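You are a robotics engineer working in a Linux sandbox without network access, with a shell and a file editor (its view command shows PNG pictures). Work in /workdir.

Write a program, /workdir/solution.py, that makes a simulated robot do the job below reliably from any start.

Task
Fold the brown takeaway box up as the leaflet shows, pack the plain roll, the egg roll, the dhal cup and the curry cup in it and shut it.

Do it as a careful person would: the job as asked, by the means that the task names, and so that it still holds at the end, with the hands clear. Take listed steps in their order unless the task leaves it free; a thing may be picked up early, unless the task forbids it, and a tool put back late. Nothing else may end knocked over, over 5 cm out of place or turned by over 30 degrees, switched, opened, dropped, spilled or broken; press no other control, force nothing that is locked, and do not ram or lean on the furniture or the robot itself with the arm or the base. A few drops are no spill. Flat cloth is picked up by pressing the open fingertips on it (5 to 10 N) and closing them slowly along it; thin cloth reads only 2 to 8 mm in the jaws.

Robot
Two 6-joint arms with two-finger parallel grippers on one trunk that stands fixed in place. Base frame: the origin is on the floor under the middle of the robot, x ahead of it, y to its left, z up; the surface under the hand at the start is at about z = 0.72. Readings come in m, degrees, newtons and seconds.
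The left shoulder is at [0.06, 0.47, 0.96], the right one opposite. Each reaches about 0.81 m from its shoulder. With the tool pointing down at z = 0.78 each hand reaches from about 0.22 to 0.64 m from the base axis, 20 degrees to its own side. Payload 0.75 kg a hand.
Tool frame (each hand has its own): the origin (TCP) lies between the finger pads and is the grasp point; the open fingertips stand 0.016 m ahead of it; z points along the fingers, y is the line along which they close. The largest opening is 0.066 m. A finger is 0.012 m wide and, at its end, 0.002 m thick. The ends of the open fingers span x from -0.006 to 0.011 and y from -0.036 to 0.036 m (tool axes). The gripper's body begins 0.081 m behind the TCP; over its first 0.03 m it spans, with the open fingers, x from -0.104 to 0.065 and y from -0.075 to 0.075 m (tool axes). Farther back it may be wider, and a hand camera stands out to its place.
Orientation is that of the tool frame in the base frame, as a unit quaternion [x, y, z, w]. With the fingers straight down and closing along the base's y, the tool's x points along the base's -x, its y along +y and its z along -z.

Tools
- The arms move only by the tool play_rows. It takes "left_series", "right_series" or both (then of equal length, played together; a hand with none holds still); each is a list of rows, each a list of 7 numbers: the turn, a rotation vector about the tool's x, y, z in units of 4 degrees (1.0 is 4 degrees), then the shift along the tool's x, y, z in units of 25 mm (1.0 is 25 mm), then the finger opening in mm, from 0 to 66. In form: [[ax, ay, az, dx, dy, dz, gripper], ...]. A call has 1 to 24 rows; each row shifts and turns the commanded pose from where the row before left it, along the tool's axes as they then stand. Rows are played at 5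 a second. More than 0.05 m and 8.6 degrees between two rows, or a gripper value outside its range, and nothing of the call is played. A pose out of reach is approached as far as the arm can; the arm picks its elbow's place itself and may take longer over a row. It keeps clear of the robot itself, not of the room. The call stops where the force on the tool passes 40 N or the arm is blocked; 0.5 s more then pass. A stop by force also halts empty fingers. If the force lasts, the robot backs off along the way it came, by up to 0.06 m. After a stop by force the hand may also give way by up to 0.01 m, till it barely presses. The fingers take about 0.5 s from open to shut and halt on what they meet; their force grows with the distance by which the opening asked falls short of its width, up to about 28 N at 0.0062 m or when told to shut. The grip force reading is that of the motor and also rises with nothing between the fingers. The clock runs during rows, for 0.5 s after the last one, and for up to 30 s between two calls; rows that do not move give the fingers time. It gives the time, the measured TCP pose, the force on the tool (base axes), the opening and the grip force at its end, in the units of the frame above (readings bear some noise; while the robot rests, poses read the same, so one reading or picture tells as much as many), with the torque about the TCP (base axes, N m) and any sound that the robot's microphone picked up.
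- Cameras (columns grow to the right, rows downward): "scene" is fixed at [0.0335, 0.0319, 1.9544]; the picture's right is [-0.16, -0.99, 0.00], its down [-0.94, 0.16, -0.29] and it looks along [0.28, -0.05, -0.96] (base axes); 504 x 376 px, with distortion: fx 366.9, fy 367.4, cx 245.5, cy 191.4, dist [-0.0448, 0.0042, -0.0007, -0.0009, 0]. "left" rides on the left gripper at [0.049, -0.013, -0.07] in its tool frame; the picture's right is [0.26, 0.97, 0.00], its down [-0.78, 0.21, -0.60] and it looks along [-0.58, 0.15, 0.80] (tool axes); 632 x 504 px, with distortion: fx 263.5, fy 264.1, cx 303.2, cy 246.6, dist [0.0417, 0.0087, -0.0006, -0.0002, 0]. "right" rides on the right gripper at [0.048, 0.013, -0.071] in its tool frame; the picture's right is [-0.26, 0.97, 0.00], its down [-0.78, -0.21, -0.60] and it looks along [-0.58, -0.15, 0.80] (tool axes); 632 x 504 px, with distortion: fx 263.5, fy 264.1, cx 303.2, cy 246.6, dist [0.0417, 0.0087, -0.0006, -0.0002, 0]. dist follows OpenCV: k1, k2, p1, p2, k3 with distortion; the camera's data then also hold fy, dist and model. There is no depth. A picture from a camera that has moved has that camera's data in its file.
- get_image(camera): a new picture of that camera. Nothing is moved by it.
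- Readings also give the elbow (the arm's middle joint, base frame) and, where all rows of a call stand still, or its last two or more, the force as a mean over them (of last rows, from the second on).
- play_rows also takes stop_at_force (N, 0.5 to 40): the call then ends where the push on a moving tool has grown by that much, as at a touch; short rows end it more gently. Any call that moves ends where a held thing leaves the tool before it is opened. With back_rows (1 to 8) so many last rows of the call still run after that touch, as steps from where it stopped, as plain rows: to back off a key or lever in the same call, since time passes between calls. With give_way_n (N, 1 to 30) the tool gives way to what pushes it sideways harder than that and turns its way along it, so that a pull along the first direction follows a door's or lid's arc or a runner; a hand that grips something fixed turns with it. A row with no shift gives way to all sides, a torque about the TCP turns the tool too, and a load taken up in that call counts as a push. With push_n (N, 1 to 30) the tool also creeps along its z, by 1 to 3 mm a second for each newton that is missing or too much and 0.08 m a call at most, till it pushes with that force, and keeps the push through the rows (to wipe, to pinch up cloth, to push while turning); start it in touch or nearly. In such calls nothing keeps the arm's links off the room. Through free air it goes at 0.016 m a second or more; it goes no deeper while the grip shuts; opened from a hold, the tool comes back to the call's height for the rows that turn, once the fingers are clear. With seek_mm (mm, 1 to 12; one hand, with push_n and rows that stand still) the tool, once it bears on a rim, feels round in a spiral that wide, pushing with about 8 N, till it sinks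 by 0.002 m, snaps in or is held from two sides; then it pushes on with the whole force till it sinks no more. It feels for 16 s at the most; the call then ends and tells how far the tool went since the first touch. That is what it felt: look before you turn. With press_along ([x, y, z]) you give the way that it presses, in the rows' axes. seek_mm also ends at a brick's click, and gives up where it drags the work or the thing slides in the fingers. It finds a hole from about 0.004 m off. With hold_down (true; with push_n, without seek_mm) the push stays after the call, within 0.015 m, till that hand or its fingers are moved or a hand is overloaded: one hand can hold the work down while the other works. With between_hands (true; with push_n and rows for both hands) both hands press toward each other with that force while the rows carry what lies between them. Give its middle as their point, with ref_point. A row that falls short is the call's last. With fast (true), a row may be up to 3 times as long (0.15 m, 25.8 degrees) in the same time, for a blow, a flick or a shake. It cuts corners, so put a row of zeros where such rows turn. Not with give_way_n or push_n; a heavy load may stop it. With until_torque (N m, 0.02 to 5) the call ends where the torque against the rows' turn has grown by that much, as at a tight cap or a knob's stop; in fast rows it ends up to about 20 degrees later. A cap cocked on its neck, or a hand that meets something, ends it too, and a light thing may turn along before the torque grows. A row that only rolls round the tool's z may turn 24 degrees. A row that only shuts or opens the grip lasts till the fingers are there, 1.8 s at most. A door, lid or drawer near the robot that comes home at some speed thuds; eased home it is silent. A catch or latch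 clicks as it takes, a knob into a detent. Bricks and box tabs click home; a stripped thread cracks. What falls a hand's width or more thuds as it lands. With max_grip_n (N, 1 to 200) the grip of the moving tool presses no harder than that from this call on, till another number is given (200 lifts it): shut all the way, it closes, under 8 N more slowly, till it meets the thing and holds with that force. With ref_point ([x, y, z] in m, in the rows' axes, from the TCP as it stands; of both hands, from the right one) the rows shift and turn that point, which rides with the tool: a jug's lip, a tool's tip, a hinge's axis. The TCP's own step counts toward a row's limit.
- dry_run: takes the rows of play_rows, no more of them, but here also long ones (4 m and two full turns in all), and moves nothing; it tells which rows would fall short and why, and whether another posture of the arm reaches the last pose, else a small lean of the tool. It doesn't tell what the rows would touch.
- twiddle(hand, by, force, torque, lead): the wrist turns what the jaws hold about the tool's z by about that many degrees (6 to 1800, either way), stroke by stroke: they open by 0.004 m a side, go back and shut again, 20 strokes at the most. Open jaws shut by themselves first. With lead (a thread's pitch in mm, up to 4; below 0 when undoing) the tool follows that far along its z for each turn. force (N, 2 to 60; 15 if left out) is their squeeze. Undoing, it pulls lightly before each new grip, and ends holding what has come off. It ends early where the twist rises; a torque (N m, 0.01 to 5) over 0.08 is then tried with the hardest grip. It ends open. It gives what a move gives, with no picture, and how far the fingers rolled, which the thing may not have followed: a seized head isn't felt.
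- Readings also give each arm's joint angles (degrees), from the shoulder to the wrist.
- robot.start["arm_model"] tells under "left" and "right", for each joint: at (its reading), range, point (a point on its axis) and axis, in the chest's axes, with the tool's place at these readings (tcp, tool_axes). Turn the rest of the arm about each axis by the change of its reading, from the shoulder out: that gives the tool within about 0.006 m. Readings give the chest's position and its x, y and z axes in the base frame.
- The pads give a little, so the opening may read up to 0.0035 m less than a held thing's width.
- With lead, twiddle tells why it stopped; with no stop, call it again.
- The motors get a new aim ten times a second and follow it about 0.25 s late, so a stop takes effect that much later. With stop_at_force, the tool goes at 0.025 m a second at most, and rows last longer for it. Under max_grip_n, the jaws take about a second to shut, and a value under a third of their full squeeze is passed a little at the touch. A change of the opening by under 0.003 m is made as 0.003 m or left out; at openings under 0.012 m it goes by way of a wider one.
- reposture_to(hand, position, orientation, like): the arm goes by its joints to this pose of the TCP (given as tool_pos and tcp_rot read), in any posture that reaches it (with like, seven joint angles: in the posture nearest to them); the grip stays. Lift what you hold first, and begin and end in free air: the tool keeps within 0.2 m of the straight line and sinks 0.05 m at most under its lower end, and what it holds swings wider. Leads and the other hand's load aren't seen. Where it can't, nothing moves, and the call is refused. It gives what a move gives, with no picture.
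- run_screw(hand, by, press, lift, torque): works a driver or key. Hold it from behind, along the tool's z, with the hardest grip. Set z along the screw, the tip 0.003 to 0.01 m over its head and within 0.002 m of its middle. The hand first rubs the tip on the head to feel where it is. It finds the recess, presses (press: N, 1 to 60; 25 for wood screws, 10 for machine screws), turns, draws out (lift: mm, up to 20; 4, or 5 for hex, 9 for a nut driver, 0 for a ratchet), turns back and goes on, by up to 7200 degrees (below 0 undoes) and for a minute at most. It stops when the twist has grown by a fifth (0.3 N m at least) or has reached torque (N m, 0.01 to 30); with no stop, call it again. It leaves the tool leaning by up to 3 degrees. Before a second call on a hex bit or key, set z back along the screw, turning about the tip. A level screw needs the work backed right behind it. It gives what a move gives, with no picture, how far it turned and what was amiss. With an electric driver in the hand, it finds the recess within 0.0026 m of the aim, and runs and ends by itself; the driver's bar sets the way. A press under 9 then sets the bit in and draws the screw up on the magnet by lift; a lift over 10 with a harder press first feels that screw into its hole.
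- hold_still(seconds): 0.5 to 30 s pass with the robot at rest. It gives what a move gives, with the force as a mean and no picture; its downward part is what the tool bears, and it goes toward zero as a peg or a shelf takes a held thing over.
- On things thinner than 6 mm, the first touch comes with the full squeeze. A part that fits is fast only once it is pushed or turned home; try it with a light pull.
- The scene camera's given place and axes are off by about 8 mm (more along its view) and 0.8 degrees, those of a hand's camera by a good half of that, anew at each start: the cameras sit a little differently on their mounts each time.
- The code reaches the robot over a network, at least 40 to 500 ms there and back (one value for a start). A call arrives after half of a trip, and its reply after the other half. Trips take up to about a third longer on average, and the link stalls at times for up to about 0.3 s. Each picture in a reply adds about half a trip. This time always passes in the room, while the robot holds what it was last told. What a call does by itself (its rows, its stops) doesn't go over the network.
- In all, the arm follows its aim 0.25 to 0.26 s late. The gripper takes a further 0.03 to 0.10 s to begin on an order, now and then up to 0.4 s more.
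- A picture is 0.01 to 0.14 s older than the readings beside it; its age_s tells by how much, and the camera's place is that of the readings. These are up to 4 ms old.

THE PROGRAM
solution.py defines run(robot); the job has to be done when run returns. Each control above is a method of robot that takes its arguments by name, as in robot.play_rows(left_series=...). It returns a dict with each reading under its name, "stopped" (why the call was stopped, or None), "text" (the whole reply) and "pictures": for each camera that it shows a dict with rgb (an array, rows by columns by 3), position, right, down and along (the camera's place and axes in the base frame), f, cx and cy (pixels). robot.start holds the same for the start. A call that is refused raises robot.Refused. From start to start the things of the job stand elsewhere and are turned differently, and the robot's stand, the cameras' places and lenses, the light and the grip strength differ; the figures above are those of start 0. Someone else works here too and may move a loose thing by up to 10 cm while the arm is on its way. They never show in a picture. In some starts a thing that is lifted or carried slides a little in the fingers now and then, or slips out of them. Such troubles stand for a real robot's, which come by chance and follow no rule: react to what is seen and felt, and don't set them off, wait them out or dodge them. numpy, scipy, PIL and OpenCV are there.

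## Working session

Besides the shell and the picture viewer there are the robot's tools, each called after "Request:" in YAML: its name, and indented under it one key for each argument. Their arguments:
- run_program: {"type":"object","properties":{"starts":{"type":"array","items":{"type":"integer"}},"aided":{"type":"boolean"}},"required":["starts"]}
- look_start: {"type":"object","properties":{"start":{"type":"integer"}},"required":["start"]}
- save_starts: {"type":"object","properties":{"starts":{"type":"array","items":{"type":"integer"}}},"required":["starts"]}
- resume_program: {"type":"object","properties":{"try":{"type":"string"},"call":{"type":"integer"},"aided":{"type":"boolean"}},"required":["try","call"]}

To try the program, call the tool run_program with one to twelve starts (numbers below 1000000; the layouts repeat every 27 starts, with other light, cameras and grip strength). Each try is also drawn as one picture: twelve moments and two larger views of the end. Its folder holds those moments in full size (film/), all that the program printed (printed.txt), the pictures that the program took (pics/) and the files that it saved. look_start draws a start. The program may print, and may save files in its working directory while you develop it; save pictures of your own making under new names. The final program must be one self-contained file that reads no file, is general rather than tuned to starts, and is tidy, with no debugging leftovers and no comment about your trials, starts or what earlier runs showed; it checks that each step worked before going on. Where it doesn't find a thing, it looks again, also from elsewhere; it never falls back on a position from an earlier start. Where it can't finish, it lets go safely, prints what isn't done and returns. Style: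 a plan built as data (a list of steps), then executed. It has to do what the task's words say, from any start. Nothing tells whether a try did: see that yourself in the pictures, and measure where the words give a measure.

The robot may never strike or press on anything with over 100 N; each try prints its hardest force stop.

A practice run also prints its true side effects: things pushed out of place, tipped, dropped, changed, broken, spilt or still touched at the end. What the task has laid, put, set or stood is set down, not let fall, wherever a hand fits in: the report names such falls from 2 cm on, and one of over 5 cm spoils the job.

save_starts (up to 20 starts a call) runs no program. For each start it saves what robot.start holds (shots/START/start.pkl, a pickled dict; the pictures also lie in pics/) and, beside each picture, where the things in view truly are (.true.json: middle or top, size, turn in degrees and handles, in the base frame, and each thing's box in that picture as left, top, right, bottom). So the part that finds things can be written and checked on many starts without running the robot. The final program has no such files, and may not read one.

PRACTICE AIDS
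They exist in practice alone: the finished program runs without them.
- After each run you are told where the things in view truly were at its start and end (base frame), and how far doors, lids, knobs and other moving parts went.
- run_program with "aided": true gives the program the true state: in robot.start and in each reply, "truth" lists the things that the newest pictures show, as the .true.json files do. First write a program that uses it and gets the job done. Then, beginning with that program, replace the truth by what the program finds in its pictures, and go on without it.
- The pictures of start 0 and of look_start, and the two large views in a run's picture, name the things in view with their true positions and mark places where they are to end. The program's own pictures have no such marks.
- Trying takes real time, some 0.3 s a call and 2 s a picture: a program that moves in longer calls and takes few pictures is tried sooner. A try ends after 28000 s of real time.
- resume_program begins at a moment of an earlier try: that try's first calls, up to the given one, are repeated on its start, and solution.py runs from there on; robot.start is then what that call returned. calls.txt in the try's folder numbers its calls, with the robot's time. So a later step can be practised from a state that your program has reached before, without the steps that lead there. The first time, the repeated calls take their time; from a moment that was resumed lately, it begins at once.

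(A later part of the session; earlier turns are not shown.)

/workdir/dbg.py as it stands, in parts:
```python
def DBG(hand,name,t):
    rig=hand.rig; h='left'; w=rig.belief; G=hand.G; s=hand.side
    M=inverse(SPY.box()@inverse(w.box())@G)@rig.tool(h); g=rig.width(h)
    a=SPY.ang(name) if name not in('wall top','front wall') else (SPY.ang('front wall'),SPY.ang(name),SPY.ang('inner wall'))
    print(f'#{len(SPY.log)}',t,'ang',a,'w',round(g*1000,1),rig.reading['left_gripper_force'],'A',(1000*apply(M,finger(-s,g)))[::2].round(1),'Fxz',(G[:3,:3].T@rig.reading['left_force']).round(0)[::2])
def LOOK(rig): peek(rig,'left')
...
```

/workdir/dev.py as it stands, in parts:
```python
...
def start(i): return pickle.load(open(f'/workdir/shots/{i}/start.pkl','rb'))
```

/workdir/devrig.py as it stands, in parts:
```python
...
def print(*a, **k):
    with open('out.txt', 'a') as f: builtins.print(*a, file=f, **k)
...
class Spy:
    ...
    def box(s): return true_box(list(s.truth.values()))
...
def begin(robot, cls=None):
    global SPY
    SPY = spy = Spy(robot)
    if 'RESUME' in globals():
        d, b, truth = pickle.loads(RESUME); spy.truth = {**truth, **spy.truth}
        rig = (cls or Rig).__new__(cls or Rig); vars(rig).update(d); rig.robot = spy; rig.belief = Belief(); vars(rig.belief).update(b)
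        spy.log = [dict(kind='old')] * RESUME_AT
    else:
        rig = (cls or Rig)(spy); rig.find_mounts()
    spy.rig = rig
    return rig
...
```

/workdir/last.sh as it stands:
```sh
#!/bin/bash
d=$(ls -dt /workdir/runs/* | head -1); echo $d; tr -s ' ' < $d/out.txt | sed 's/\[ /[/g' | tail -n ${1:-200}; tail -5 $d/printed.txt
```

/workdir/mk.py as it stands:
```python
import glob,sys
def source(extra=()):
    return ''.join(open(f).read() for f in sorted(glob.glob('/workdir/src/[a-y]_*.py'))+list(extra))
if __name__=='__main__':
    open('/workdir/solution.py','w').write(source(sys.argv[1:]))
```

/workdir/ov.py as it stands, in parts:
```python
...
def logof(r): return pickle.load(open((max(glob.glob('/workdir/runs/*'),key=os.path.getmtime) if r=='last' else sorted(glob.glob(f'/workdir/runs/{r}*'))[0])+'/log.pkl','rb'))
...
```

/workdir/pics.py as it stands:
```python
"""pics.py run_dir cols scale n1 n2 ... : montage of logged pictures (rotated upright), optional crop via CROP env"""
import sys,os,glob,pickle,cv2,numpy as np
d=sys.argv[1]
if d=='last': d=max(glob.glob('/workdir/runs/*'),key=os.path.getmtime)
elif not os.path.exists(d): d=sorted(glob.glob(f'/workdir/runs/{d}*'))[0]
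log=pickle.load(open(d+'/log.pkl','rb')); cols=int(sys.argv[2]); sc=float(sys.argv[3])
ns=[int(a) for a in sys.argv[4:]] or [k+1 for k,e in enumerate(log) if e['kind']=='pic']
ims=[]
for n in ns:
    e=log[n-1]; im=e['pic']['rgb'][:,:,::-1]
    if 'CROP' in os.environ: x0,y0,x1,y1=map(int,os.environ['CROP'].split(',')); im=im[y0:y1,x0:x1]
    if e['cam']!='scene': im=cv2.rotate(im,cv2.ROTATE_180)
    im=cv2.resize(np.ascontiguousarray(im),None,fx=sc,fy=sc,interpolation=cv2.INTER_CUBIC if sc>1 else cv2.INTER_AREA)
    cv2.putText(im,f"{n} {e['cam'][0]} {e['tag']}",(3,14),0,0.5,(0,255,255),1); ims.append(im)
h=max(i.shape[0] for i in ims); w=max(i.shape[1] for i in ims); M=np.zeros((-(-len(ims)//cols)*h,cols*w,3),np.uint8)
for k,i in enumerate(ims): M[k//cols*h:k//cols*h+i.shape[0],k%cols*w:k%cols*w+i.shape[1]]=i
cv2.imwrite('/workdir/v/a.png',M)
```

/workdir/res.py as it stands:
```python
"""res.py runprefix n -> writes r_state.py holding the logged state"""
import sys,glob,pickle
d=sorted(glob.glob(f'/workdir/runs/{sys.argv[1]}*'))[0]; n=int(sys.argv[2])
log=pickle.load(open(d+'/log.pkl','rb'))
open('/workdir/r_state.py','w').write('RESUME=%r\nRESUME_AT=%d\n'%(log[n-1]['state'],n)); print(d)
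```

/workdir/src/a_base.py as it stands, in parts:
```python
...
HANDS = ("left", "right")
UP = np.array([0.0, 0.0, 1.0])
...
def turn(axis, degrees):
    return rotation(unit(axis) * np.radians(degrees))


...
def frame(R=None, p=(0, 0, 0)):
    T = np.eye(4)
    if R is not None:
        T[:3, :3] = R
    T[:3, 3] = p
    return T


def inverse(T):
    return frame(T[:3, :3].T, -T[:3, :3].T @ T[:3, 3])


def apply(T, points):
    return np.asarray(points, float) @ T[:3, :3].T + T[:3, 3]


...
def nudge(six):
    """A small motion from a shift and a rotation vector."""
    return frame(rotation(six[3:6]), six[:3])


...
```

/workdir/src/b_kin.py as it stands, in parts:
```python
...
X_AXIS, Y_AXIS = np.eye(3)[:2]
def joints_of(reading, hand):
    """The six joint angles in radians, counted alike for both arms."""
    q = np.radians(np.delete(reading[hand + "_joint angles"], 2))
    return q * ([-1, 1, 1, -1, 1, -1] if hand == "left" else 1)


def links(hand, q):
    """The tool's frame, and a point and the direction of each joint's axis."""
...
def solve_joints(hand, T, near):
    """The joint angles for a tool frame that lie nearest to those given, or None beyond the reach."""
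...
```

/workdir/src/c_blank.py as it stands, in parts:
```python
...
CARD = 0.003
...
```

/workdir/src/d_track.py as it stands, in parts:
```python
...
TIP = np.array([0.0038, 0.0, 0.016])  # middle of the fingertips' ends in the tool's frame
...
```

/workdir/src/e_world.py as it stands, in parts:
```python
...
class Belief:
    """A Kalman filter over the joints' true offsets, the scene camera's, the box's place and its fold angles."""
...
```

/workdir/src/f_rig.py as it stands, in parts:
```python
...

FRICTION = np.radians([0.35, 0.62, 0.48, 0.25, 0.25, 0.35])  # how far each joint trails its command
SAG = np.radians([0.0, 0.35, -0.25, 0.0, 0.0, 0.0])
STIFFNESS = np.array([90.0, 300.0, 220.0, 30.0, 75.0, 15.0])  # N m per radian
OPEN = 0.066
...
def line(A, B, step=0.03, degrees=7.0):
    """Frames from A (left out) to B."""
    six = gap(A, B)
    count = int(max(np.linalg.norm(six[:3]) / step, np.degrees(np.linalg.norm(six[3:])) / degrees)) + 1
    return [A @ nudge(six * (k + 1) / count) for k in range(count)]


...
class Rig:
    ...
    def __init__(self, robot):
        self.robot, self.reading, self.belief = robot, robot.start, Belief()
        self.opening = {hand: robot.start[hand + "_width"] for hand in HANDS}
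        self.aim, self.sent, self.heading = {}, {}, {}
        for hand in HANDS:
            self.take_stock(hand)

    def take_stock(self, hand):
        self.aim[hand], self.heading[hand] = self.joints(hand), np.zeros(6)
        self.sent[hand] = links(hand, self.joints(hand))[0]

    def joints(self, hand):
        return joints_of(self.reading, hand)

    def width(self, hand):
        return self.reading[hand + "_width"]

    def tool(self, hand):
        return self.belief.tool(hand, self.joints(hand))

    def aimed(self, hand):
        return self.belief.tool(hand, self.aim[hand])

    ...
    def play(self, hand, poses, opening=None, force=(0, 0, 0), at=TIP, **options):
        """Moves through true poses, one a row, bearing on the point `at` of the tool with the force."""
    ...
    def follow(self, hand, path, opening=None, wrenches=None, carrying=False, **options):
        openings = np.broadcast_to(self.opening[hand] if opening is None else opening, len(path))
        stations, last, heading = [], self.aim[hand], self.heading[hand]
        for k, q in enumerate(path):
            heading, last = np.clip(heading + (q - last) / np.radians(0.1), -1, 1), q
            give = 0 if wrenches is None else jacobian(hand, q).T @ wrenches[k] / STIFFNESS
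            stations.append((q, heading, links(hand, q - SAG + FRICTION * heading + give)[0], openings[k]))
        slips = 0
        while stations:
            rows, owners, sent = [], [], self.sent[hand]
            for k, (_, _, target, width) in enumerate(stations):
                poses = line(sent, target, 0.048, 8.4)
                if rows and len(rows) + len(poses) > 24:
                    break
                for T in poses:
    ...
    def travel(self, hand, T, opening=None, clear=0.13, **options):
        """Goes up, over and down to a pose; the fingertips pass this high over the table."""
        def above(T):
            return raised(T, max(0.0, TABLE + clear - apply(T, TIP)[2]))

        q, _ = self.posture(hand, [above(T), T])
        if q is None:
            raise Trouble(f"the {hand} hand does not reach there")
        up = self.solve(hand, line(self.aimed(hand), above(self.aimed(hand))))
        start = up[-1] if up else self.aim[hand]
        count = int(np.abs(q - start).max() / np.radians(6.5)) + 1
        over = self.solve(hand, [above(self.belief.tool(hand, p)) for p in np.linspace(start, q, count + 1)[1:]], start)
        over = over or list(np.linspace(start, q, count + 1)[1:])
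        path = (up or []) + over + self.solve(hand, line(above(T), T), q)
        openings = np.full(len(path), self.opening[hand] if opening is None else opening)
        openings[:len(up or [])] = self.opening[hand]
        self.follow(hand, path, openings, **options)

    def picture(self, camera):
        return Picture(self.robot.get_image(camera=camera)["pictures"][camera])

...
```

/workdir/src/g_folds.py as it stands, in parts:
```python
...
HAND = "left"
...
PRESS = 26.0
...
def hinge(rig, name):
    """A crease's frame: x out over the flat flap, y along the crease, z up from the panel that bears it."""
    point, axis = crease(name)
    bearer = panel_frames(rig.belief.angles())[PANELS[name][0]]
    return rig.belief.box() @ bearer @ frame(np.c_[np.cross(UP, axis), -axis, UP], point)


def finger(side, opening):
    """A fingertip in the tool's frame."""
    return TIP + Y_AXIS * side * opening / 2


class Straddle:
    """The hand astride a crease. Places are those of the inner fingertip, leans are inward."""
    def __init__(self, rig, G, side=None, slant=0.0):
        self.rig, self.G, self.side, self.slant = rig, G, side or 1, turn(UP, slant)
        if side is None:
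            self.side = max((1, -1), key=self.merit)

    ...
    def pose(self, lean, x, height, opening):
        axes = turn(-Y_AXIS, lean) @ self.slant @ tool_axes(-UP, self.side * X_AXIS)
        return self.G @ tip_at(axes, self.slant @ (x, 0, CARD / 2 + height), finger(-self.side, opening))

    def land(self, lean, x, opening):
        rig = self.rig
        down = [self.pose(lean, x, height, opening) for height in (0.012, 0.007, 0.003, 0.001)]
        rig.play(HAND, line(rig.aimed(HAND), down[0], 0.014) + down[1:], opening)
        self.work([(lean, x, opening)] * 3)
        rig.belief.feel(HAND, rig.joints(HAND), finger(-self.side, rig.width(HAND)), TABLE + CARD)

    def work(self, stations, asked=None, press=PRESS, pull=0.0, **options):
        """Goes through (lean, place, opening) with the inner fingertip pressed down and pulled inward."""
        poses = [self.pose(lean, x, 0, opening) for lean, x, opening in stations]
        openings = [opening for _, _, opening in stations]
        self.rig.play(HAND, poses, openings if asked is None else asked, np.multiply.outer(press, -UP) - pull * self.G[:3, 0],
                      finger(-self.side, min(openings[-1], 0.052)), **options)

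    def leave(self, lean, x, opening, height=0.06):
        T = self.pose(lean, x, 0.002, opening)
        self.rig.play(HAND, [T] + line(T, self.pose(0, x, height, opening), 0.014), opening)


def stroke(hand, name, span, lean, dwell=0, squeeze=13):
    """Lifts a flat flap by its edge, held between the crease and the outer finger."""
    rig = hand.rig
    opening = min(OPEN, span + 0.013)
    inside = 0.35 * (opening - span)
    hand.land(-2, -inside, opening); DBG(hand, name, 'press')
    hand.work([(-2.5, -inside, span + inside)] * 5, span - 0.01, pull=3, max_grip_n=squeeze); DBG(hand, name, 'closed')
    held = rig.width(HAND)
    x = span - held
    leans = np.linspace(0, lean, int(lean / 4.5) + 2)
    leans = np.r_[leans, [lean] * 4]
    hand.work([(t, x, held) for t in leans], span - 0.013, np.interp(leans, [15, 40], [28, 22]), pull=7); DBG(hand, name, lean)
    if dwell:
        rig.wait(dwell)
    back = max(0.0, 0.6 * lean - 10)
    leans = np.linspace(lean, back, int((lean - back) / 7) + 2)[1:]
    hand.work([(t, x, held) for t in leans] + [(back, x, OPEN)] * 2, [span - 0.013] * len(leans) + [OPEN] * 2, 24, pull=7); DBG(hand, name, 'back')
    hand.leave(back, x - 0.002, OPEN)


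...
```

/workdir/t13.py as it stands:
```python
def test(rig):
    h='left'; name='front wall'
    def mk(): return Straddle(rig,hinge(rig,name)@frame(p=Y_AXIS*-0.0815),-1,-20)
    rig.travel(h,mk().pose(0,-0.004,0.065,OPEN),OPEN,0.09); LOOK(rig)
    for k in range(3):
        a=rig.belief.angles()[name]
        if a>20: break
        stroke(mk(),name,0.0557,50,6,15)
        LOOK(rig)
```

View /workdir/v/a.png

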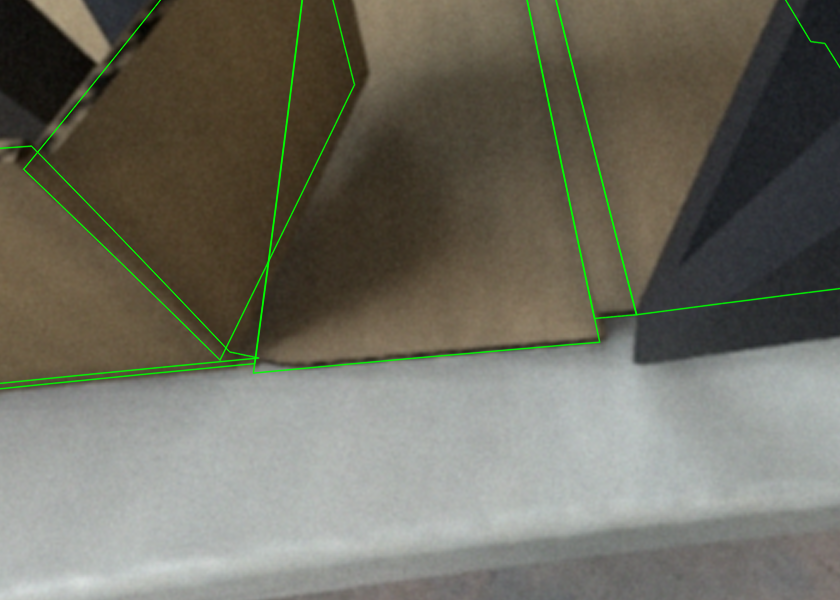

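```bash
cd /workdir && cat > /tmp/a1.py <<'E'
import sys; sys.path.insert(0,'/workdir'); sys.argv=['x']
from ov import *
log=logof('035')
for n in (135,137,138,139,145,146,147):
    e=log[n-1]; d,b,tr=pickle.loads(e['state']); w=Belief(); vars(w).update(b)
    q=joints_of(e['r'],'left'); g=e['r']['left_width']; M=inverse(w.box())@w.tool('left',q); A=inverse(w.box())@w.tool('left',d['aim']['left'])
    print(n,[(1000*apply(M,finger(s,g))).round(1) for s in (1,-1)],'aim',[(1000*apply(A,finger(s,g))).round(1) for s in (1,-1)],np.degrees(q-d['aim']['left']).round(2))
E
python3 /tmp/a1.py
```

```text
135 [array([-80.4, -75.5,  66.9]), array([-103. , -137.5,   66.3])] aim [array([-80.1, -77.7,  66.5]), array([-102.7, -139.8,   66.5])] [ 0.06  0.12 -0.24  0.22  0.86  0.03]
137 [array([-75.4, -77.8,   5.1]), array([ -98.1, -139.8,    2.6])] aim [array([-80.3, -78.1,   2.5]), array([-102.8, -140.1,    0.3])] [ 0.25 -0.03 -0.56  0.71  0.42 -0.11]
138 [array([-76. , -78.9,   4.6]), array([ -97.4, -140.4,    2.9])] aim [array([-80.4, -78.5,   1.5]), array([-102.7, -139.6,   -0.7])] [ 0.55 -0.16 -0.55 -0.29  0.34 -0.1 ]
139 [array([-82.6, -90.3,   3.4]), array([ -97.8, -134.2,    2.4])] aim [array([-82.5, -84.1,   1.3]), array([ -98.4, -127.8,   -0.6])] [-0.05 -0.03 -0.63 -1.11 -0.11 -0.33]
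145 [array([-75.9, -74.8,   5.2]), array([ -98.5, -136.2,    2.6])] aim [array([-80.4, -78.3,   2.5]), array([-102.8, -139.9,    0.3])] [ 0.54 -0.26 -0.11  0.51  0.53  0.34]
146 [array([-76.1, -75. ,   4.4]), array([ -97.4, -136. ,    2.5])] aim [array([-80.5, -78.8,   1.5]), array([-102.6, -139.4,   -0.7])] [ 0.94 -0.29 -0.2  -0.49  0.65  0.55]
147 [array([-82.2, -88.3,   3.9]), array([ -97.6, -132.6,    2.9])] aim [array([-82.4, -83.9,   1.3]), array([ -98.5, -128. ,   -0.6])] [ 0.13 -0.27 -0.28 -1.22 -0.18  0.23]
```

```bash
cd /workdir && cat > /tmp/a2.py <<'E'
import sys; sys.path.insert(0,'/workdir'); sys.argv=['x']
from ov import *
R=[]
for r in ['028','029','030','031','032','033','034','035']:
    log=logof(r)
    for n,e in enumerate(log[:-1]):
        if e['kind']=='play_rows' and 'state' in e:
            d,b,tr=pickle.loads(e['state']); w=Belief(); vars(w).update(b)
            q=joints_of(e['r'],'left'); aim=d['aim']['left']; h=d['heading']['left']
            cmd=solve_joints('left',d['sent']['left'],aim)
            z=apply(w.tool('left',aim),TIP)[2]-0.723
            ff=np.abs(cmd-(aim-SAG+FRICTION*h)).max()
            if ff<1e-4: R.append(np.r_[z,np.degrees(q-cmd),h,np.degrees(q-aim),1000*(apply(w.tool('left',q),TIP)-apply(w.tool('left',aim),TIP)),np.degrees(aim)])
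R=np.array(R)
for name,m in (('free',R[:,0]>0.02),('landing',R[:,0]<0.02)):
    A=R[m]; print(name,len(A),'tip err mean',A[:,19:22].mean(0).round(1),'sd',A[:,19:22].std(0).round(1),'max',np.abs(A[:,19:22]).max(0).round(1))
    for j in range(6):
        print(' j',j,' '.join(f"h={s}: n={k.sum()} {A[k,1+j].mean():.2f}+-{A[k,1+j].std():.2f}" for s in (-1,1) for k in [A[:,7+j]==s] if k.any()),'| err sd %.2f'%A[:,13+j].std())
E
python3 /tmp/a2.py
```

```text
free 48 tip err mean [ 1.2  1.  -1.2] sd [2.  1.7 2.3] max [4.9 4.3 5.8]
 j 0 h=-1: n=27 0.60+-0.23 h=1: n=7 -0.14+-0.11 | err sd 0.22
 j 1 h=-1: n=27 1.50+-0.47 h=1: n=21 -0.23+-0.23 | err sd 0.46
 j 2 h=-1: n=32 -0.32+-0.47 h=1: n=16 -0.89+-0.27 | err sd 0.45
 j 3 h=-1: n=14 -0.21+-0.31 h=1: n=22 -0.13+-0.27 | err sd 0.38
 j 4 h=-1: n=16 0.42+-0.32 h=1: n=32 0.25+-0.33 | err sd 0.36
 j 5 h=-1: n=22 0.51+-0.31 h=1: n=12 -0.03+-0.31 | err sd 0.30
landing 34 tip err mean [2.7 0.5 1.1] sd [2.4 1.6 0.9] max [6.9 3.5 3.3]
 j 0 h=-1: n=3 0.46+-0.22 h=1: n=6 -0.09+-0.20 | err sd 0.21
 j 1 h=1: n=34 -0.09+-0.31 | err sd 0.31
 j 2 h=-1: n=12 -0.70+-0.47 | err sd 0.52
 j 3 h=-1: n=6 -0.05+-0.32 h=1: n=22 0.06+-0.31 | err sd 0.43
 j 4 h=-1: n=34 0.84+-0.33 | err sd 0.33
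 j 5 h=-1: n=21 0.35+-0.29 h=1: n=8 -0.35+-0.38 | err sd 0.32
```

```bash
cd /workdir && cat > /tmp/a3.py <<'E'
import sys; sys.path.insert(0,'/workdir'); sys.argv=['x']
from ov import *
from scipy.optimize import least_squares
D=[]
for r in ['028','029','030','031','032','033','034','035']:
    log=logof(r)
    for n,e in enumerate(log[:-1]):
        if e['kind']=='play_rows' and 'state' in e:
            d,b,tr=pickle.loads(e['state']); w=Belief(); vars(w).update(b)
            q=joints_of(e['r'],'left'); aim=d['aim']['left']; h=d['heading']['left']
            cmd=solve_joints('left',d['sent']['left'],aim)
            z=apply(w.tool('left',aim),TIP)[2]-0.723
            if np.abs(cmd-(aim-SAG+FRICTION*h)).max()<1e-4 and z>0.02: D.append((q,d['sent']['left'],h,e['r']))
s=start(17); T0=links('left',joints_of(s,'left'))[0]
print('start',s['left_tool_pos'],s['left_tcp_rot'],T0[:3,3],Rotation.from_matrix(T0[:3,:3]).as_quat())
def res(x,useE):
    E=T0@nudge(x[:6]*useE)@inverse(T0)
    return np.array([np.degrees(q-solve_joints('left',E@S,q))-x[6:12]+x[12:18]*h for q,S,h,_ in D])
for useE in (0,1):
    f=least_squares(lambda x:np.r_[res(x,useE).ravel(),x[6:12]*0.3,x[:6]*1],np.zeros(18)); x=f.x
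    print('E',(x[:3]*1000).round(1),np.degrees(x[3:6]).round(2),'sag',x[6:12].round(2),'fr',x[12:].round(2),'sd',res(x,useE).std(0).round(2))
R=res(x,1); print(np.corrcoef(R.T).round(1))
print(np.abs([np.r_[links('left',q)[0][:3,3]-r['left_tool_pos']] for q,S,h,r in D]).max(0))
E
python3 /tmp/a3.py
```

```text
start [0.3833, 0.1656, 0.9669] [0.002, 1.0, 0.008, -0.008] [0.3834 0.1653 0.9669] [ 0.0026  0.9999  0.0078 -0.0083]
E [0. 0. 0.] [0. 0. 0.] sag [ 0.19  0.63 -0.6  -0.08  0.33  0.23] fr [0.37 0.86 0.29 0.   0.09 0.27] sd [0.22 0.39 0.41 0.3  0.33 0.29]
E [ -2.5  -0.4 -14.4] [ 0.9  -0.98 -0.33] sag [ 0.    1.76  0.6  -0.05 -0.71  0.29] fr [0.34 0.83 0.39 0.12 0.12 0.34] sd [0.21 0.22 0.32 0.14 0.26 0.26]
[[ 1.   0.3 -0.3 -0.3  0.2  0.6]
 [ 0.3  1.  -0.5  0.   0.7  0.2]
 [-0.3 -0.5  1.   0.2 -0.6 -0.2]
 [-0.3  0.   0.2  1.  -0.1 -0.6]
 [ 0.2  0.7 -0.6 -0.1  1.   0.1]
 [ 0.6  0.2 -0.2 -0.6  0.1  1. ]]
[0.0008 0.0007 0.0014]
```

```bash
cd /workdir && python3 - <<'E'
s=open('src/f_rig.py').read()
s=s.replace("FRICTION = np.radians([0.35, 0.62, 0.48, 0.25, 0.25, 0.35])","FRICTION = np.radians([0.35, 0.75, 0.43, 0.18, 0.18, 0.34])")
s=s.replace("SAG = np.radians([0.0, 0.35, -0.25, 0.0, 0.0, 0.0])\n","")
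s=s.replace("        self.aim, self.sent, self.heading = {}, {}, {}\n","        self.aim, self.sent, self.heading, self.sag = {}, {}, {}, {}\n")
s=s.replace('''        self.aim[hand], self.heading[hand] = self.joints(hand), np.zeros(6)
''','''        self.aim[hand], self.heading[hand], self.sag[hand] = self.joints(hand), np.zeros(6), np.radians([0, 0.4, -0.3, 0, 0, 0])
''')
s=s.replace("q - SAG + FRICTION","q - self.sag[hand] + FRICTION")
s=s.replace('''    def go(''','''    def trim(self, hand):
        """Learns from a move through free air how far the joints come to rest off their aim."""
        error = 0.75 * np.clip(self.joints(hand) - self.aim[hand], -0.02, 0.02)
        self.aim[hand], self.sag[hand] = self.aim[hand] + error, self.sag[hand] + error

    def go(''')
s=s.replace('''        self.follow(hand, path, openings, **options)
''','''        self.follow(hand, path, openings, **options)
        self.trim(hand)
''')
open('src/f_rig.py','w').write(s)
s=open('src/g_folds.py').read()
s=s.replace("self.rig, self.G, self.side, self.slant = rig, G, side or 1, turn(UP, slant)","self.rig, self.G, self.side, self.slant = rig, G, side or 1, slant")
s=s.replace("turn(-Y_AXIS, lean) @ self.slant @ tool_axes","turn(-Y_AXIS, lean) @ turn(UP, self.slant) @ tool_axes").replace("self.slant @ (x, 0, CARD / 2 + height)","(x, 0, CARD / 2 + height)")
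s=s.replace('''        down = [self.pose(lean, x, height, opening) for height in (0.012, 0.007, 0.003, 0.001)]
        rig.play(HAND, line(rig.aimed(HAND), down[0], 0.014) + down[1:], opening)
        self.work([(lean, x, opening)] * 3)
''','''        down = [self.pose(lean, x, height, opening) for height in (0.018, 0.012, 0.009, 0.005, 0.002, 0.0005, 0, 0, 0)]
        rig.play(HAND, line(rig.aimed(HAND), down[0], 0.014) + down[1:3], opening)
        rig.trim(HAND)
        rig.play(HAND, down[3:], opening, np.outer([0, 0, 0, 0.4, 1, 1], -PRESS * UP), finger(-self.side, 0.052))
''')
s=s.replace('''    inside = 0.35 * (opening - span)
    hand.land(-2, -inside, opening); DBG(hand, name, 'press')
''','''    inside = 0.35 * (opening - span)
    slant = hand.slant
    hand.slant *= 1.4
    hand.land(-2, -inside, opening); DBG(hand, name, 'press')
    if slant:
        hand.slant = slant * 0.9
        hand.work([(-2, -inside, opening)] * 3); DBG(hand, name, 'swung')
''')
open('src/g_folds.py','w').write(s)
s=open('devrig.py').read()
s=s.replace("vars(rig).update(d); rig.robot = spy;","vars(rig).update(d); rig.robot = spy; vars(rig).setdefault('sag', {h: np.radians([0, 0.4, -0.3, 0, 0, 0]) for h in HANDS});")
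open('devrig.py','w').write(s)
s=open('dbg.py').read()
s=s.replace("M=inverse(SPY.box()@inverse(w.box())@G)@rig.tool(h)","M=inverse(G)@rig.tool(h)")
s=s.replace("(1000*apply(M,finger(-s,g)))[::2].round(1),","(1000*apply(M,finger(-s,g))).round(1),'B',(1000*apply(M,finger(s,g))).round(1),")
open('dbg.py','w').write(s)
E
sed -i 's/-0.0815/-0.080/' t13.py
python3 res.py 030 134 && python3 mk.py devrig.py r_state.py dbg.py t13.py
```

```text
/workdir/runs/030_start17
```

Request:
resume_program:
  try: "runs/030_start17"
  call: 134
  aided: true

```text
start 17: the program ran to its end; ended at 337 s after 29 calls; force stops 0; side effects: none; picture: runs/037_start17/film.png
truly, at the start (base frame, m): brown takeaway box middle [0.417, 0.207, 0.721], turned -3.0 degrees; plain roll middle [0.489, -0.044, 0.733], turned -88.0 degrees; brown takeaway box inside top [0.417, 0.209, 0.723], turned -3.0 degrees; egg roll middle [0.553, -0.154, 0.733], turned -91.0 degrees; dhal cup middle [0.33, -0.102, 0.734], turned 67.0 degrees; curry cup middle [0.422, -0.109, 0.734], turned -92.0 degrees; brown takeaway box front wall middle [0.413, 0.099, 0.721], turned to -0.0 degrees (shut 90.0, open 0.0); brown takeaway box wall top middle [0.411, 0.069, 0.721], turned to -0.0 degrees (shut 90.0, open 0.0); brown takeaway box left side middle [0.294, 0.213, 0.721], turned to -0.0 degrees (shut 90.0, open 0.0); brown takeaway box left front ear middle [0.29, 0.105, 0.721], turned to -0.0 degrees (shut 90.0, open 0.0); brown takeaway box inner wall middle [0.41, 0.04, 0.721], turned to -0.0 degrees (shut 90.0, open 0.0); brown takeaway box back wall middle [0.422, 0.316, 0.721], turned to -0.0 degrees (shut 90.0, open 0.0); brown takeaway box right side middle [0.54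, 0.202, 0.721], turned to 0.0 degrees (shut 90.0, open 0.0); brown takeaway box right front ear middle [0.536, 0.095, 0.721], turned to -0.0 degrees (shut 90.0, open 0.0); brown takeaway box left back ear middle [0.299, 0.32, 0.721], turned to 0.0 degrees (shut 90.0, open 0.0); brown takeaway box right back ear middle [0.545, 0.31, 0.721], turned to 0.0 degrees (shut 90.0, open 0.0)
truly, at the end (base frame, m): brown takeaway box middle [0.406, 0.221, 0.722], turned 6.0 degrees; plain roll middle [0.489, -0.044, 0.733], turned -88.0 degrees; brown takeaway box inside top [0.406, 0.222, 0.723], turned 6.0 degrees; egg roll middle [0.553, -0.154, 0.733], turned -91.0 degrees; dhal cup middle [0.33, -0.102, 0.734], turned 67.0 degrees; curry cup middle [0.422, -0.109, 0.734], turned -92.0 degrees; brown takeaway box left front ear middle [0.345, 0.126, 0.75], turned to 70.5 degrees (shut 90.0, open 0.0); brown takeaway box front wall middle [0.417, 0.113, 0.722], turned to 0.4 degrees (shut 90.0, open 0.0); brown takeaway box wall top middle [0.42, 0.083, 0.722], turned to 0.3 degrees (shut 90.0, open 0.0); brown takeaway box left side middle [0.308, 0.21, 0.748], turned to 85.9 degrees (shut 90.0, open 0.0); brown takeaway box inner wall middle [0.423, 0.054, 0.722], turned to 0.1 degrees (shut 90.0, open 0.0); brown takeaway box right front ear middle [0.486, 0.138, 0.75], turned to 66.1 degrees (shut 90.0, open 0.0); brown takeaway box right side middle [0.504, 0.231, 0.748], turned to 86.3 degrees (shut 90.0, open 0.0); brown takeaway box back wall middle [0.395, 0.328, 0.722], turned to -0.0 degrees (shut 90.0, open 0.0); brown takeaway box right back ear middle [0.467, 0.317, 0.75], turned to 66.8 degrees (shut 90.0, open 0.0); brown takeaway box lid middle [0.384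, 0.431, 0.721], turned to 0.0 degrees (shut 90.0, open 0.0)
truly, parts that move: brown takeaway box front wall turns from 90 (shut) to 0 (open) degrees: -0 at the start, -0 to 0.4 on the way, 0.4 at the end; brown takeaway box wall top turns from 90 (shut) to 0 (open) degrees: -0 at the start, -0 to 0.3 on the way, 0.3 at the end; brown takeaway box left side turns from 90 (shut) to 0 (open) degrees: -0 at the start, -0 to 87.5 on the way, 85.9 at the end; brown takeaway box left front ear turns from 90 (shut) to 0 (open) degrees: -0 at the start, -0 to 71.2 on the way, 70.5 at the end; brown takeaway box inner wall turns from 90 (shut) to 0 (open) degrees: -0 at the start, -0 to 0.1 on the way, 0.1 at the end; brown takeaway box back wall turns from 90 (shut) to 0 (open) degrees: -0 at the start, -0.1 to -0 on the way, -0 at the end; brown takeaway box right side turns from 90 (shut) to 0 (open) degrees: 0 at the start, 0 to 88.3 on the way, 86.3 at the end; brown takeaway box right front ear turns from 90 (shut) to 0 (open) degrees: -0 at the start, -0 to 66.2 on the way, 66.1 at the end
```

```bash
cd /workdir && ./last.sh 70
```

```text
/workdir/runs/037_start17
#136 look left m 0.89 [0.4178 0.2011] -2.3 | TRUE LBE=66 LFE=71 LS=88 RBE=67 RFE=66 RS=88 box=417,204,-2
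#138 press ang (0.0, 0.0, 0.0) w 66.0 0.0 A [-2.2 1.1 3.1] B [56.1 -29.8 1.7] Fxz [-3. 30.]
#139 swung ang (0.0, 0.0, 0.0) w 66.0 0.1 A [-2. 1.1 2.9] B [60.7 -19.4 1.3] Fxz [-3. 25.]
#140 closed ang (0.1, 0.1, 0.0) w 56.8 12.8 A [-1.3 1.4 3.6] B [52.7 -16.2 1.6] Fxz [2. 28.]
#141 50 ang (0.0, 0.0, 0.0) w 40.5 0.1 A [-7.6 -3.3 2. ] B [18.4 -15.9 30.4] Fxz [0. 23.]
#143 back ang (0.1, 0.1, 0.0) w 63.7 0.0 A [-6.3 1.2 3.6] B [50.8 -18.8 23.6] Fxz [-1. 26.]
#145 look left m 0.91 [0.412 0.2102] 1.6 | TRUE box=412,212,2
#147 press ang (0.1, 0.1, 0.0) w 66.0 1.7 A [-3.4 0.5 3. ] B [55. -30.1 1.2] Fxz [-5. 32.]
#148 swung ang (0.1, 0.1, 0.0) w 65.8 0.7 A [-2.7 0.4 3. ] B [59.9 -19.8 1.4] Fxz [-5. 28.]
#149 closed ang (0.0, 0.0, 0.0) w 57.5 12.3 A [-2.7 0.5 3. ] B [51.9 -17.3 0.9] Fxz [4. 28.]
#150 50 ang (0.1, 0.1, 0.1) w 40.3 0.1 A [-7.5 -4.7 2.3] B [18.3 -17.2 30.6] Fxz [2. 23.]
#152 back ang (0.1, 0.1, 0.1) w 64.2 0.1 A [-5.9 -0.1 3.4] B [51.7 -20.1 23.7] Fxz [-0. 25.]
#154 look left m 0.92 [0.4089 0.2153] 3.6 | TRUE LS=86 box=409,217,4
#156 press ang (0.1, 0.1, 0.1) w 66.0 0.1 A [-2.8 0.3 2.7] B [55.6 -30.4 0.8] Fxz [-5. 31.]
#157 swung ang (0.1, 0.1, 0.1) w 66.0 0.1 A [-1.5 0.5 3.4] B [61.4 -19.5 1.9] Fxz [-4. 28.]
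#158 closed ang (0.0, 0.0, 0.1) w 57.0 12.9 A [-1.9 0.5 3.4] B [52.3 -16.9 1.3] Fxz [2. 25.]
#159 50 ang (0.4, 0.4, 0.1) w 40.0 0.0 A [-6.6 -3.4 2.3] B [19.2 -15.6 30.4] Fxz [-0. 27.]
#161 back ang (0.4, 0.4, 0.1) w 63.9 0.0 A [-5. 1.1 3.5] B [52.3 -18.4 24.1] Fxz [-2. 27.]
#163 look left m 0.90 [0.4063 0.2189] 5.8 | TRUE RS=86 box=406,221,6
```

```bash
cd /workdir && cat > t14.py <<'E'
def test(rig):
    name='front wall'
    hand=Straddle(rig,hinge(rig,name)@frame(p=Y_AXIS*-0.080),-1,-18)
    rig.picture('left'); held=rig.width('left'); x=0.0557-held
    for t in (0,3,6,10,15):
        hand.work([(t,x,held)]*2,0.0427,28,pull=7); DBG(hand,name,t)
        if t in (3,10,15): rig.picture('left')
E
python3 res.py 037 140 && python3 mk.py devrig.py r_state.py dbg.py t14.py
```

```text
/workdir/runs/037_start17
```

Request:
resume_program:
  try: "runs/037_start17"
  call: 140
  aided: true

```text
start 17: the program ran to its end; ended at 288 s after 9 calls; force stops 0; side effects: order box is still touched; picture: runs/038_start17/film.png
truly, at the start (base frame, m): brown takeaway box middle [0.417, 0.207, 0.721], turned -3.0 degrees; plain roll middle [0.489, -0.044, 0.733], turned -88.0 degrees; brown takeaway box inside top [0.417, 0.209, 0.723], turned -3.0 degrees; egg roll middle [0.553, -0.154, 0.733], turned -91.0 degrees; dhal cup middle [0.33, -0.102, 0.734], turned 67.0 degrees; curry cup middle [0.422, -0.109, 0.734], turned -92.0 degrees; brown takeaway box front wall middle [0.413, 0.099, 0.721], turned to -0.0 degrees (shut 90.0, open 0.0); brown takeaway box wall top middle [0.411, 0.069, 0.721], turned to -0.0 degrees (shut 90.0, open 0.0); brown takeaway box left side middle [0.294, 0.213, 0.721], turned to -0.0 degrees (shut 90.0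, open 0.0); brown takeaway box left front ear middle [0.29, 0.105, 0.721], turned to -0.0 degrees (shut 90.0, open 0.0); brown takeaway box inner wall middle [0.41, 0.04, 0.721], turned to -0.0 degrees (shut 90.0, open 0.0); brown takeaway box back wall middle [0.422, 0.316, 0.721], turned to -0.0 degrees (shut 90.0, open 0.0); brown takeaway box right side middle [0.54, 0.202, 0.721], turned to 0.0 degrees (shut 90.0, open 0.0); brown takeaway box right front ear middle [0.536, 0.095, 0.721], turned to -0.0 degrees (shut 90.0, open 0.0); brown takeaway box left back ear middle [0.299, 0.32, 0.721], turned to 0.0 degrees (shut 90.0, open 0.0); brown takeaway box right back ear middle [0.545, 0.31, 0.721], turned to 0.0 degrees (shut 90.0, open 0.0)
truly, at the end (base frame, m): brown takeaway box middle [0.412, 0.211, 0.722], turned 2.0 degrees; plain roll middle [0.489, -0.044, 0.733], turned -88.0 degrees; brown takeaway box inside top [0.412, 0.213, 0.723], turned 2.0 degrees; egg roll middle [0.553, -0.154, 0.733], turned -91.0 degrees; dhal cup middle [0.33, -0.102, 0.734], turned 67.0 degrees; curry cup middle [0.422, -0.109, 0.734], turned -92.0 degrees; brown takeaway box left front ear middle [0.345, 0.121, 0.749], turned to 71.1 degrees (shut 90.0, open 0.0); brown takeaway box front wall middle [0.416, 0.103, 0.722], turned to 0.0 degrees (shut 90.0, open 0.0); brown takeaway box wall top middle [0.417, 0.073, 0.722], turned to 0.1 degrees (shut 90.0, open 0.0); brown takeaway box left side middle [0.314, 0.208, 0.748], turned to 87.4 degrees (shut 90.0, open 0.0); brown takeaway box inner wall middle [0.418, 0.044, 0.722], turned to 0.0 degrees (shut 90.0, open 0.0); brown takeaway box right front ear middle [0.486, 0.124, 0.749], turned to 65.8 degrees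 (shut 90.0, open 0.0); brown takeaway box right side middle [0.509, 0.215, 0.748], turned to 88.3 degrees (shut 90.0, open 0.0); brown takeaway box back wall middle [0.408, 0.32, 0.722], turned to -0.0 degrees (shut 90.0, open 0.0); brown takeaway box right back ear middle [0.479, 0.304, 0.749], turned to 66.9 degrees (shut 90.0, open 0.0); brown takeaway box lid middle [0.404, 0.423, 0.722], turned to 0.0 degrees (shut 90.0, open 0.0)
truly, parts that move: brown takeaway box front wall turns from 90 (shut) to 0 (open) degrees: -0 at the start, -0 to 5.6 on the way, 0 at the end; brown takeaway box wall top turns from 90 (shut) to 0 (open) degrees: -0 at the start, -0 to 0.1 on the way, 0.1 at the end; brown takeaway box left side turns from 90 (shut) to 0 (open) degrees: -0 at the start, -0 to 87.5 on the way, 87.4 at the end; brown takeaway box left front ear turns from 90 (shut) to 0 (open) degrees: -0 at the start, -0 to 71.2 on the way, 71.1 at the end; brown takeaway box inner wall turns from 90 (shut) to 0 (open) degrees: -0 at the start, -0 to -0 on the way, 0 at the end; brown takeaway box back wall turns from 90 (shut) to 0 (open) degrees: -0 at the start, -0.1 to -0 on the way, -0 at the end; brown takeaway box right side turns from 90 (shut) to 0 (open) degrees: 0 at the start, 0 to 88.3 on the way, 88.3 at the end; brown takeaway box right front ear turns from 90 (shut) to 0 (open) degrees: -0 at the start, -0 to 65.8 on the way, 65.8 at the end
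```

```bash
cd /workdir && ./last.sh; CROP=200,130,320,230 python3 pics.py last 4 2.6
```

```text
/workdir/runs/038_start17
#142 0 ang (2.7, 2.7, 0.0) w 56.8 11.8 A [-2.1 0.7 3.2] B [51.9 -16.8 3.4] Fxz [10. 19.]
#143 3 ang (5.6, 5.6, 0.0) w 56.6 16.3 A [-2.7 0.9 3.1] B [51. -16.8 5.9] Fxz [11. 18.]
#145 6 ang (0.0, 0.0, 0.0) w 42.1 0.0 A [-2.9 0. 3.5] B [37.1 -12.7 7.5] Fxz [6. 21.]
#146 10 ang (0.0, 0.0, 0.0) w 41.9 0.2 A [-3.4 -0.6 3.1] B [36. -13.5 9.5] Fxz [7. 18.]
#148 15 ang (0.0, 0.0, 0.0) w 41.6 0.1 A [-3.7 -0.7 3.4] B [34.7 -13.5 13. ] Fxz [6. 17.]
```

View /workdir/v/a.png

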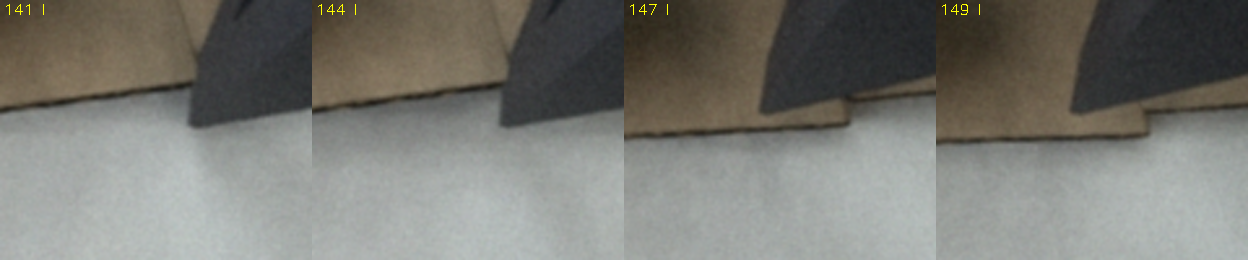

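```bash
cd /workdir && cat > /tmp/a4.py <<'E'
import sys; sys.path.insert(0,'/workdir'); sys.argv=['x']
from ov import *
for r,n in (('038',143),('033',140),('033',148),('033',156),('034',167)):
    e=logof(r)[n-1]; print(r,n)
    for t in e['r']['truth']:
        if any(k in t['name'] for k in ('front wall','wall top','inner wall')): print('  ',{k:v for k,v in t.items() if k in('centre','now','tilt','size','axis','hinge','handle')})
print(t.keys(), [t for t in e['r']['truth'] if 'wall top' in t['name']])
E
python3 /tmp/a4.py
```

```text
038 143
   {'centre': [0.416, 0.102, 0.724], 'axis': [-1.0, -0.04, 0.0], 'now': 5.6}
   {'centre': [0.417, 0.072, 0.727], 'axis': [-1.0, -0.04, 0.0], 'now': 0.1}
   {'centre': [0.418, 0.043, 0.73], 'axis': [-1.0, -0.04, 0.0], 'now': 0.0}
033 140
   {'centre': [0.411, 0.042, 0.734], 'axis': [-1.0, 0.06, 0.0], 'now': 12.4}
   {'centre': [0.412, 0.069, 0.722], 'axis': [-1.0, 0.06, 0.0], 'now': 12.1}
   {'centre': [0.414, 0.099, 0.721], 'axis': [-1.0, 0.06, 0.0], 'now': -0.1}
033 148
   {'centre': [0.41, 0.062, 0.745], 'axis': [-1.0, 0.09, 0.0], 'now': 56.4}
   {'centre': [0.412, 0.078, 0.722], 'axis': [-1.0, 0.09, 0.0], 'now': 5.4}
   {'centre': [0.414, 0.107, 0.721], 'axis': [-1.0, 0.09, 0.0], 'now': -0.1}
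033 156
   {'centre': [0.413, 0.097, 0.746], 'axis': [-1.0, 0.08, 0.0], 'now': 107.3}
   {'centre': [0.412, 0.087, 0.722], 'axis': [-1.0, 0.08, 0.0], 'now': 12.5}
   {'centre': [0.414, 0.117, 0.721], 'axis': [-1.0, 0.08, 0.0], 'now': -0.0}
034 167
   {'centre': [0.413, 0.098, 0.743], 'axis': [-1.0, 0.09, 0.0], 'now': 118.0}
   {'centre': [0.414, 0.115, 0.721], 'axis': [-1.0, 0.09, 0.0], 'now': -0.0}
   {'centre': [0.412, 0.086, 0.722], 'axis': [-1.0, 0.09, 0.0], 'now': 10.3}
dict_keys(['name', 'centre', 'moves', 'axis', 'pivot', 'now', 'shut_open']) [{'name': 'brown takeaway box wall top', 'centre': [0.412, 0.086, 0.722], 'moves': 'turns', 'axis': [-1.0, 0.09, 0.0], 'pivot': [0.412, 0.089, 0.721], 'now': 10.3, 'shut_open': [90.0, 0.0]}]
```

```bash
cd /workdir && sed -i "s/(SPY.ang('front wall'),SPY.ang(name),SPY.ang('inner wall'))/(SPY.ang('front wall'),SPY.ang('wall top'),SPY.ang('inner wall'))/" dbg.py && cat > t14.py <<'E'
def test(rig):
    name='front wall'; h='left'
    for n,dip in ((20,0),(20,1),(26,1)):
        hand=Straddle(rig,hinge(rig,name)@frame(p=Y_AXIS*-0.080),-1,-27)
        rig.travel(h,hand.pose(0,-0.004,0.065,OPEN),OPEN,0.07); LOOK(rig)
        hand=Straddle(rig,hinge(rig,name)@frame(p=Y_AXIS*-0.080),-1,-27)
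        hand.land(-2,-0.004,OPEN); hand.slant=-19.5
        hand.work([(-2,-0.004,OPEN)]*3); DBG(hand,name,'swung')
        hand.work([(-2.5,-0.004,0.059)]*5,0.045,pull=4,max_grip_n=8); DBG(hand,name,'closed')
        held=rig.width(h); x=0.0557-held
        if dip: hand.work([(-4.5,x,held)]*3,0.045,pull=4); DBG(hand,name,'dip')
        hand.work([(-2.5,x,held)]*3,0.045,28,pull=10,max_grip_n=n); DBG(hand,name,'squeezed')
        for t in (0,3,6,9,14,25):
            hand.work([(t,x,held)]*2,0.045,28,pull=10); DBG(hand,name,t)
            if rig.width(h)<0.05: break
        else: return
        hand.work([(t,x,OPEN)]*3); hand.leave(t,x,OPEN)
E
python3 res.py 030 134 && python3 mk.py devrig.py r_state.py dbg.py t14.py
```

```text
/workdir/runs/030_start17
```

Request:
resume_program:
  try: "runs/030_start17"
  call: 134
  aided: true

```text
start 17: the program ran to its end; ended at 322 s after 38 calls; force stops 0; side effects: order box is still touched; order box front is still touched; order box roll is still touched; picture: runs/039_start17/film.png
truly, at the start (base frame, m): brown takeaway box middle [0.417, 0.207, 0.721], turned -3.0 degrees; plain roll middle [0.489, -0.044, 0.733], turned -88.0 degrees; brown takeaway box inside top [0.417, 0.209, 0.723], turned -3.0 degrees; egg roll middle [0.553, -0.154, 0.733], turned -91.0 degrees; dhal cup middle [0.33, -0.102, 0.734], turned 67.0 degrees; curry cup middle [0.422, -0.109, 0.734], turned -92.0 degrees; brown takeaway box front wall middle [0.413, 0.099, 0.721], turned to -0.0 degrees (shut 90.0, open 0.0); brown takeaway box wall top middle [0.411, 0.069, 0.721], turned to -0.0 degrees (shut 90.0, open 0.0); brown takeaway box left side middle [0.294, 0.213, 0.721], turned to -0.0 degrees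 (shut 90.0, open 0.0); brown takeaway box left front ear middle [0.29, 0.105, 0.721], turned to -0.0 degrees (shut 90.0, open 0.0); brown takeaway box inner wall middle [0.41, 0.04, 0.721], turned to -0.0 degrees (shut 90.0, open 0.0); brown takeaway box back wall middle [0.422, 0.316, 0.721], turned to -0.0 degrees (shut 90.0, open 0.0); brown takeaway box right side middle [0.54, 0.202, 0.721], turned to 0.0 degrees (shut 90.0, open 0.0); brown takeaway box right front ear middle [0.536, 0.095, 0.721], turned to -0.0 degrees (shut 90.0, open 0.0); brown takeaway box left back ear middle [0.299, 0.32, 0.721], turned to 0.0 degrees (shut 90.0, open 0.0); brown takeaway box right back ear middle [0.545, 0.31, 0.721], turned to 0.0 degrees (shut 90.0, open 0.0)
truly, at the end (base frame, m): brown takeaway box middle [0.418, 0.231, 0.722], turned -2.0 degrees; plain roll middle [0.489, -0.044, 0.733], turned -88.0 degrees; brown takeaway box inside top [0.418, 0.233, 0.723], turned -2.0 degrees; egg roll middle [0.553, -0.154, 0.733], turned -91.0 degrees; dhal cup middle [0.33, -0.102, 0.734], turned 67.0 degrees; curry cup middle [0.422, -0.109, 0.734], turned -92.0 degrees; brown takeaway box left front ear middle [0.333, 0.139, 0.754], turned to 54.9 degrees (shut 90.0, open 0.0); brown takeaway box front wall middle [0.414, 0.126, 0.734], turned to 27.0 degrees (shut 90.0, open 0.0); brown takeaway box wall top middle [0.413, 0.099, 0.747], turned to 0.3 degrees (shut 90.0, open 0.0); brown takeaway box left side middle [0.313, 0.235, 0.747], turned to 72.1 degrees (shut 90.0, open 0.0); brown takeaway box inner wall middle [0.412, 0.073, 0.761], turned to -0.0 degrees (shut 90.0, open 0.0); brown takeaway box right front ear middle [0.488, 0.139, 0.752], turned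 to 68.4 degrees (shut 90.0, open 0.0); brown takeaway box right side middle [0.519, 0.227, 0.748], turned to 81.2 degrees (shut 90.0, open 0.0); brown takeaway box back wall middle [0.422, 0.339, 0.722], turned to -0.0 degrees (shut 90.0, open 0.0); brown takeaway box right back ear middle [0.496, 0.318, 0.752], turned to 66.7 degrees (shut 90.0, open 0.0); brown takeaway box lid middle [0.427, 0.442, 0.721], turned to 0.0 degrees (shut 90.0, open 0.0)
truly, parts that move: brown takeaway box front wall turns from 90 (shut) to 0 (open) degrees: -0 at the start, -0 to 27 on the way, 27 at the end; brown takeaway box wall top turns from 90 (shut) to 0 (open) degrees: -0 at the start, -0 to 0.3 on the way, 0.3 at the end; brown takeaway box left side turns from 90 (shut) to 0 (open) degrees: -0 at the start, -0 to 87.5 on the way, 72.1 at the end; brown takeaway box left front ear turns from 90 (shut) to 0 (open) degrees: -0 at the start, -0 to 71.2 on the way, 54.9 at the end; brown takeaway box inner wall turns from 90 (shut) to 0 (open) degrees: -0 at the start, -0 to -0 on the way, -0 at the end; brown takeaway box back wall turns from 90 (shut) to 0 (open) degrees: -0 at the start, -0.1 to -0 on the way, -0 at the end; brown takeaway box right side turns from 90 (shut) to 0 (open) degrees: 0 at the start, 0 to 88.3 on the way, 81.2 at the end; brown takeaway box right front ear turns from 90 (shut) to 0 (open) degrees: -0 at the start, -0 to 68.4 on the way, 68.4 at the end
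```

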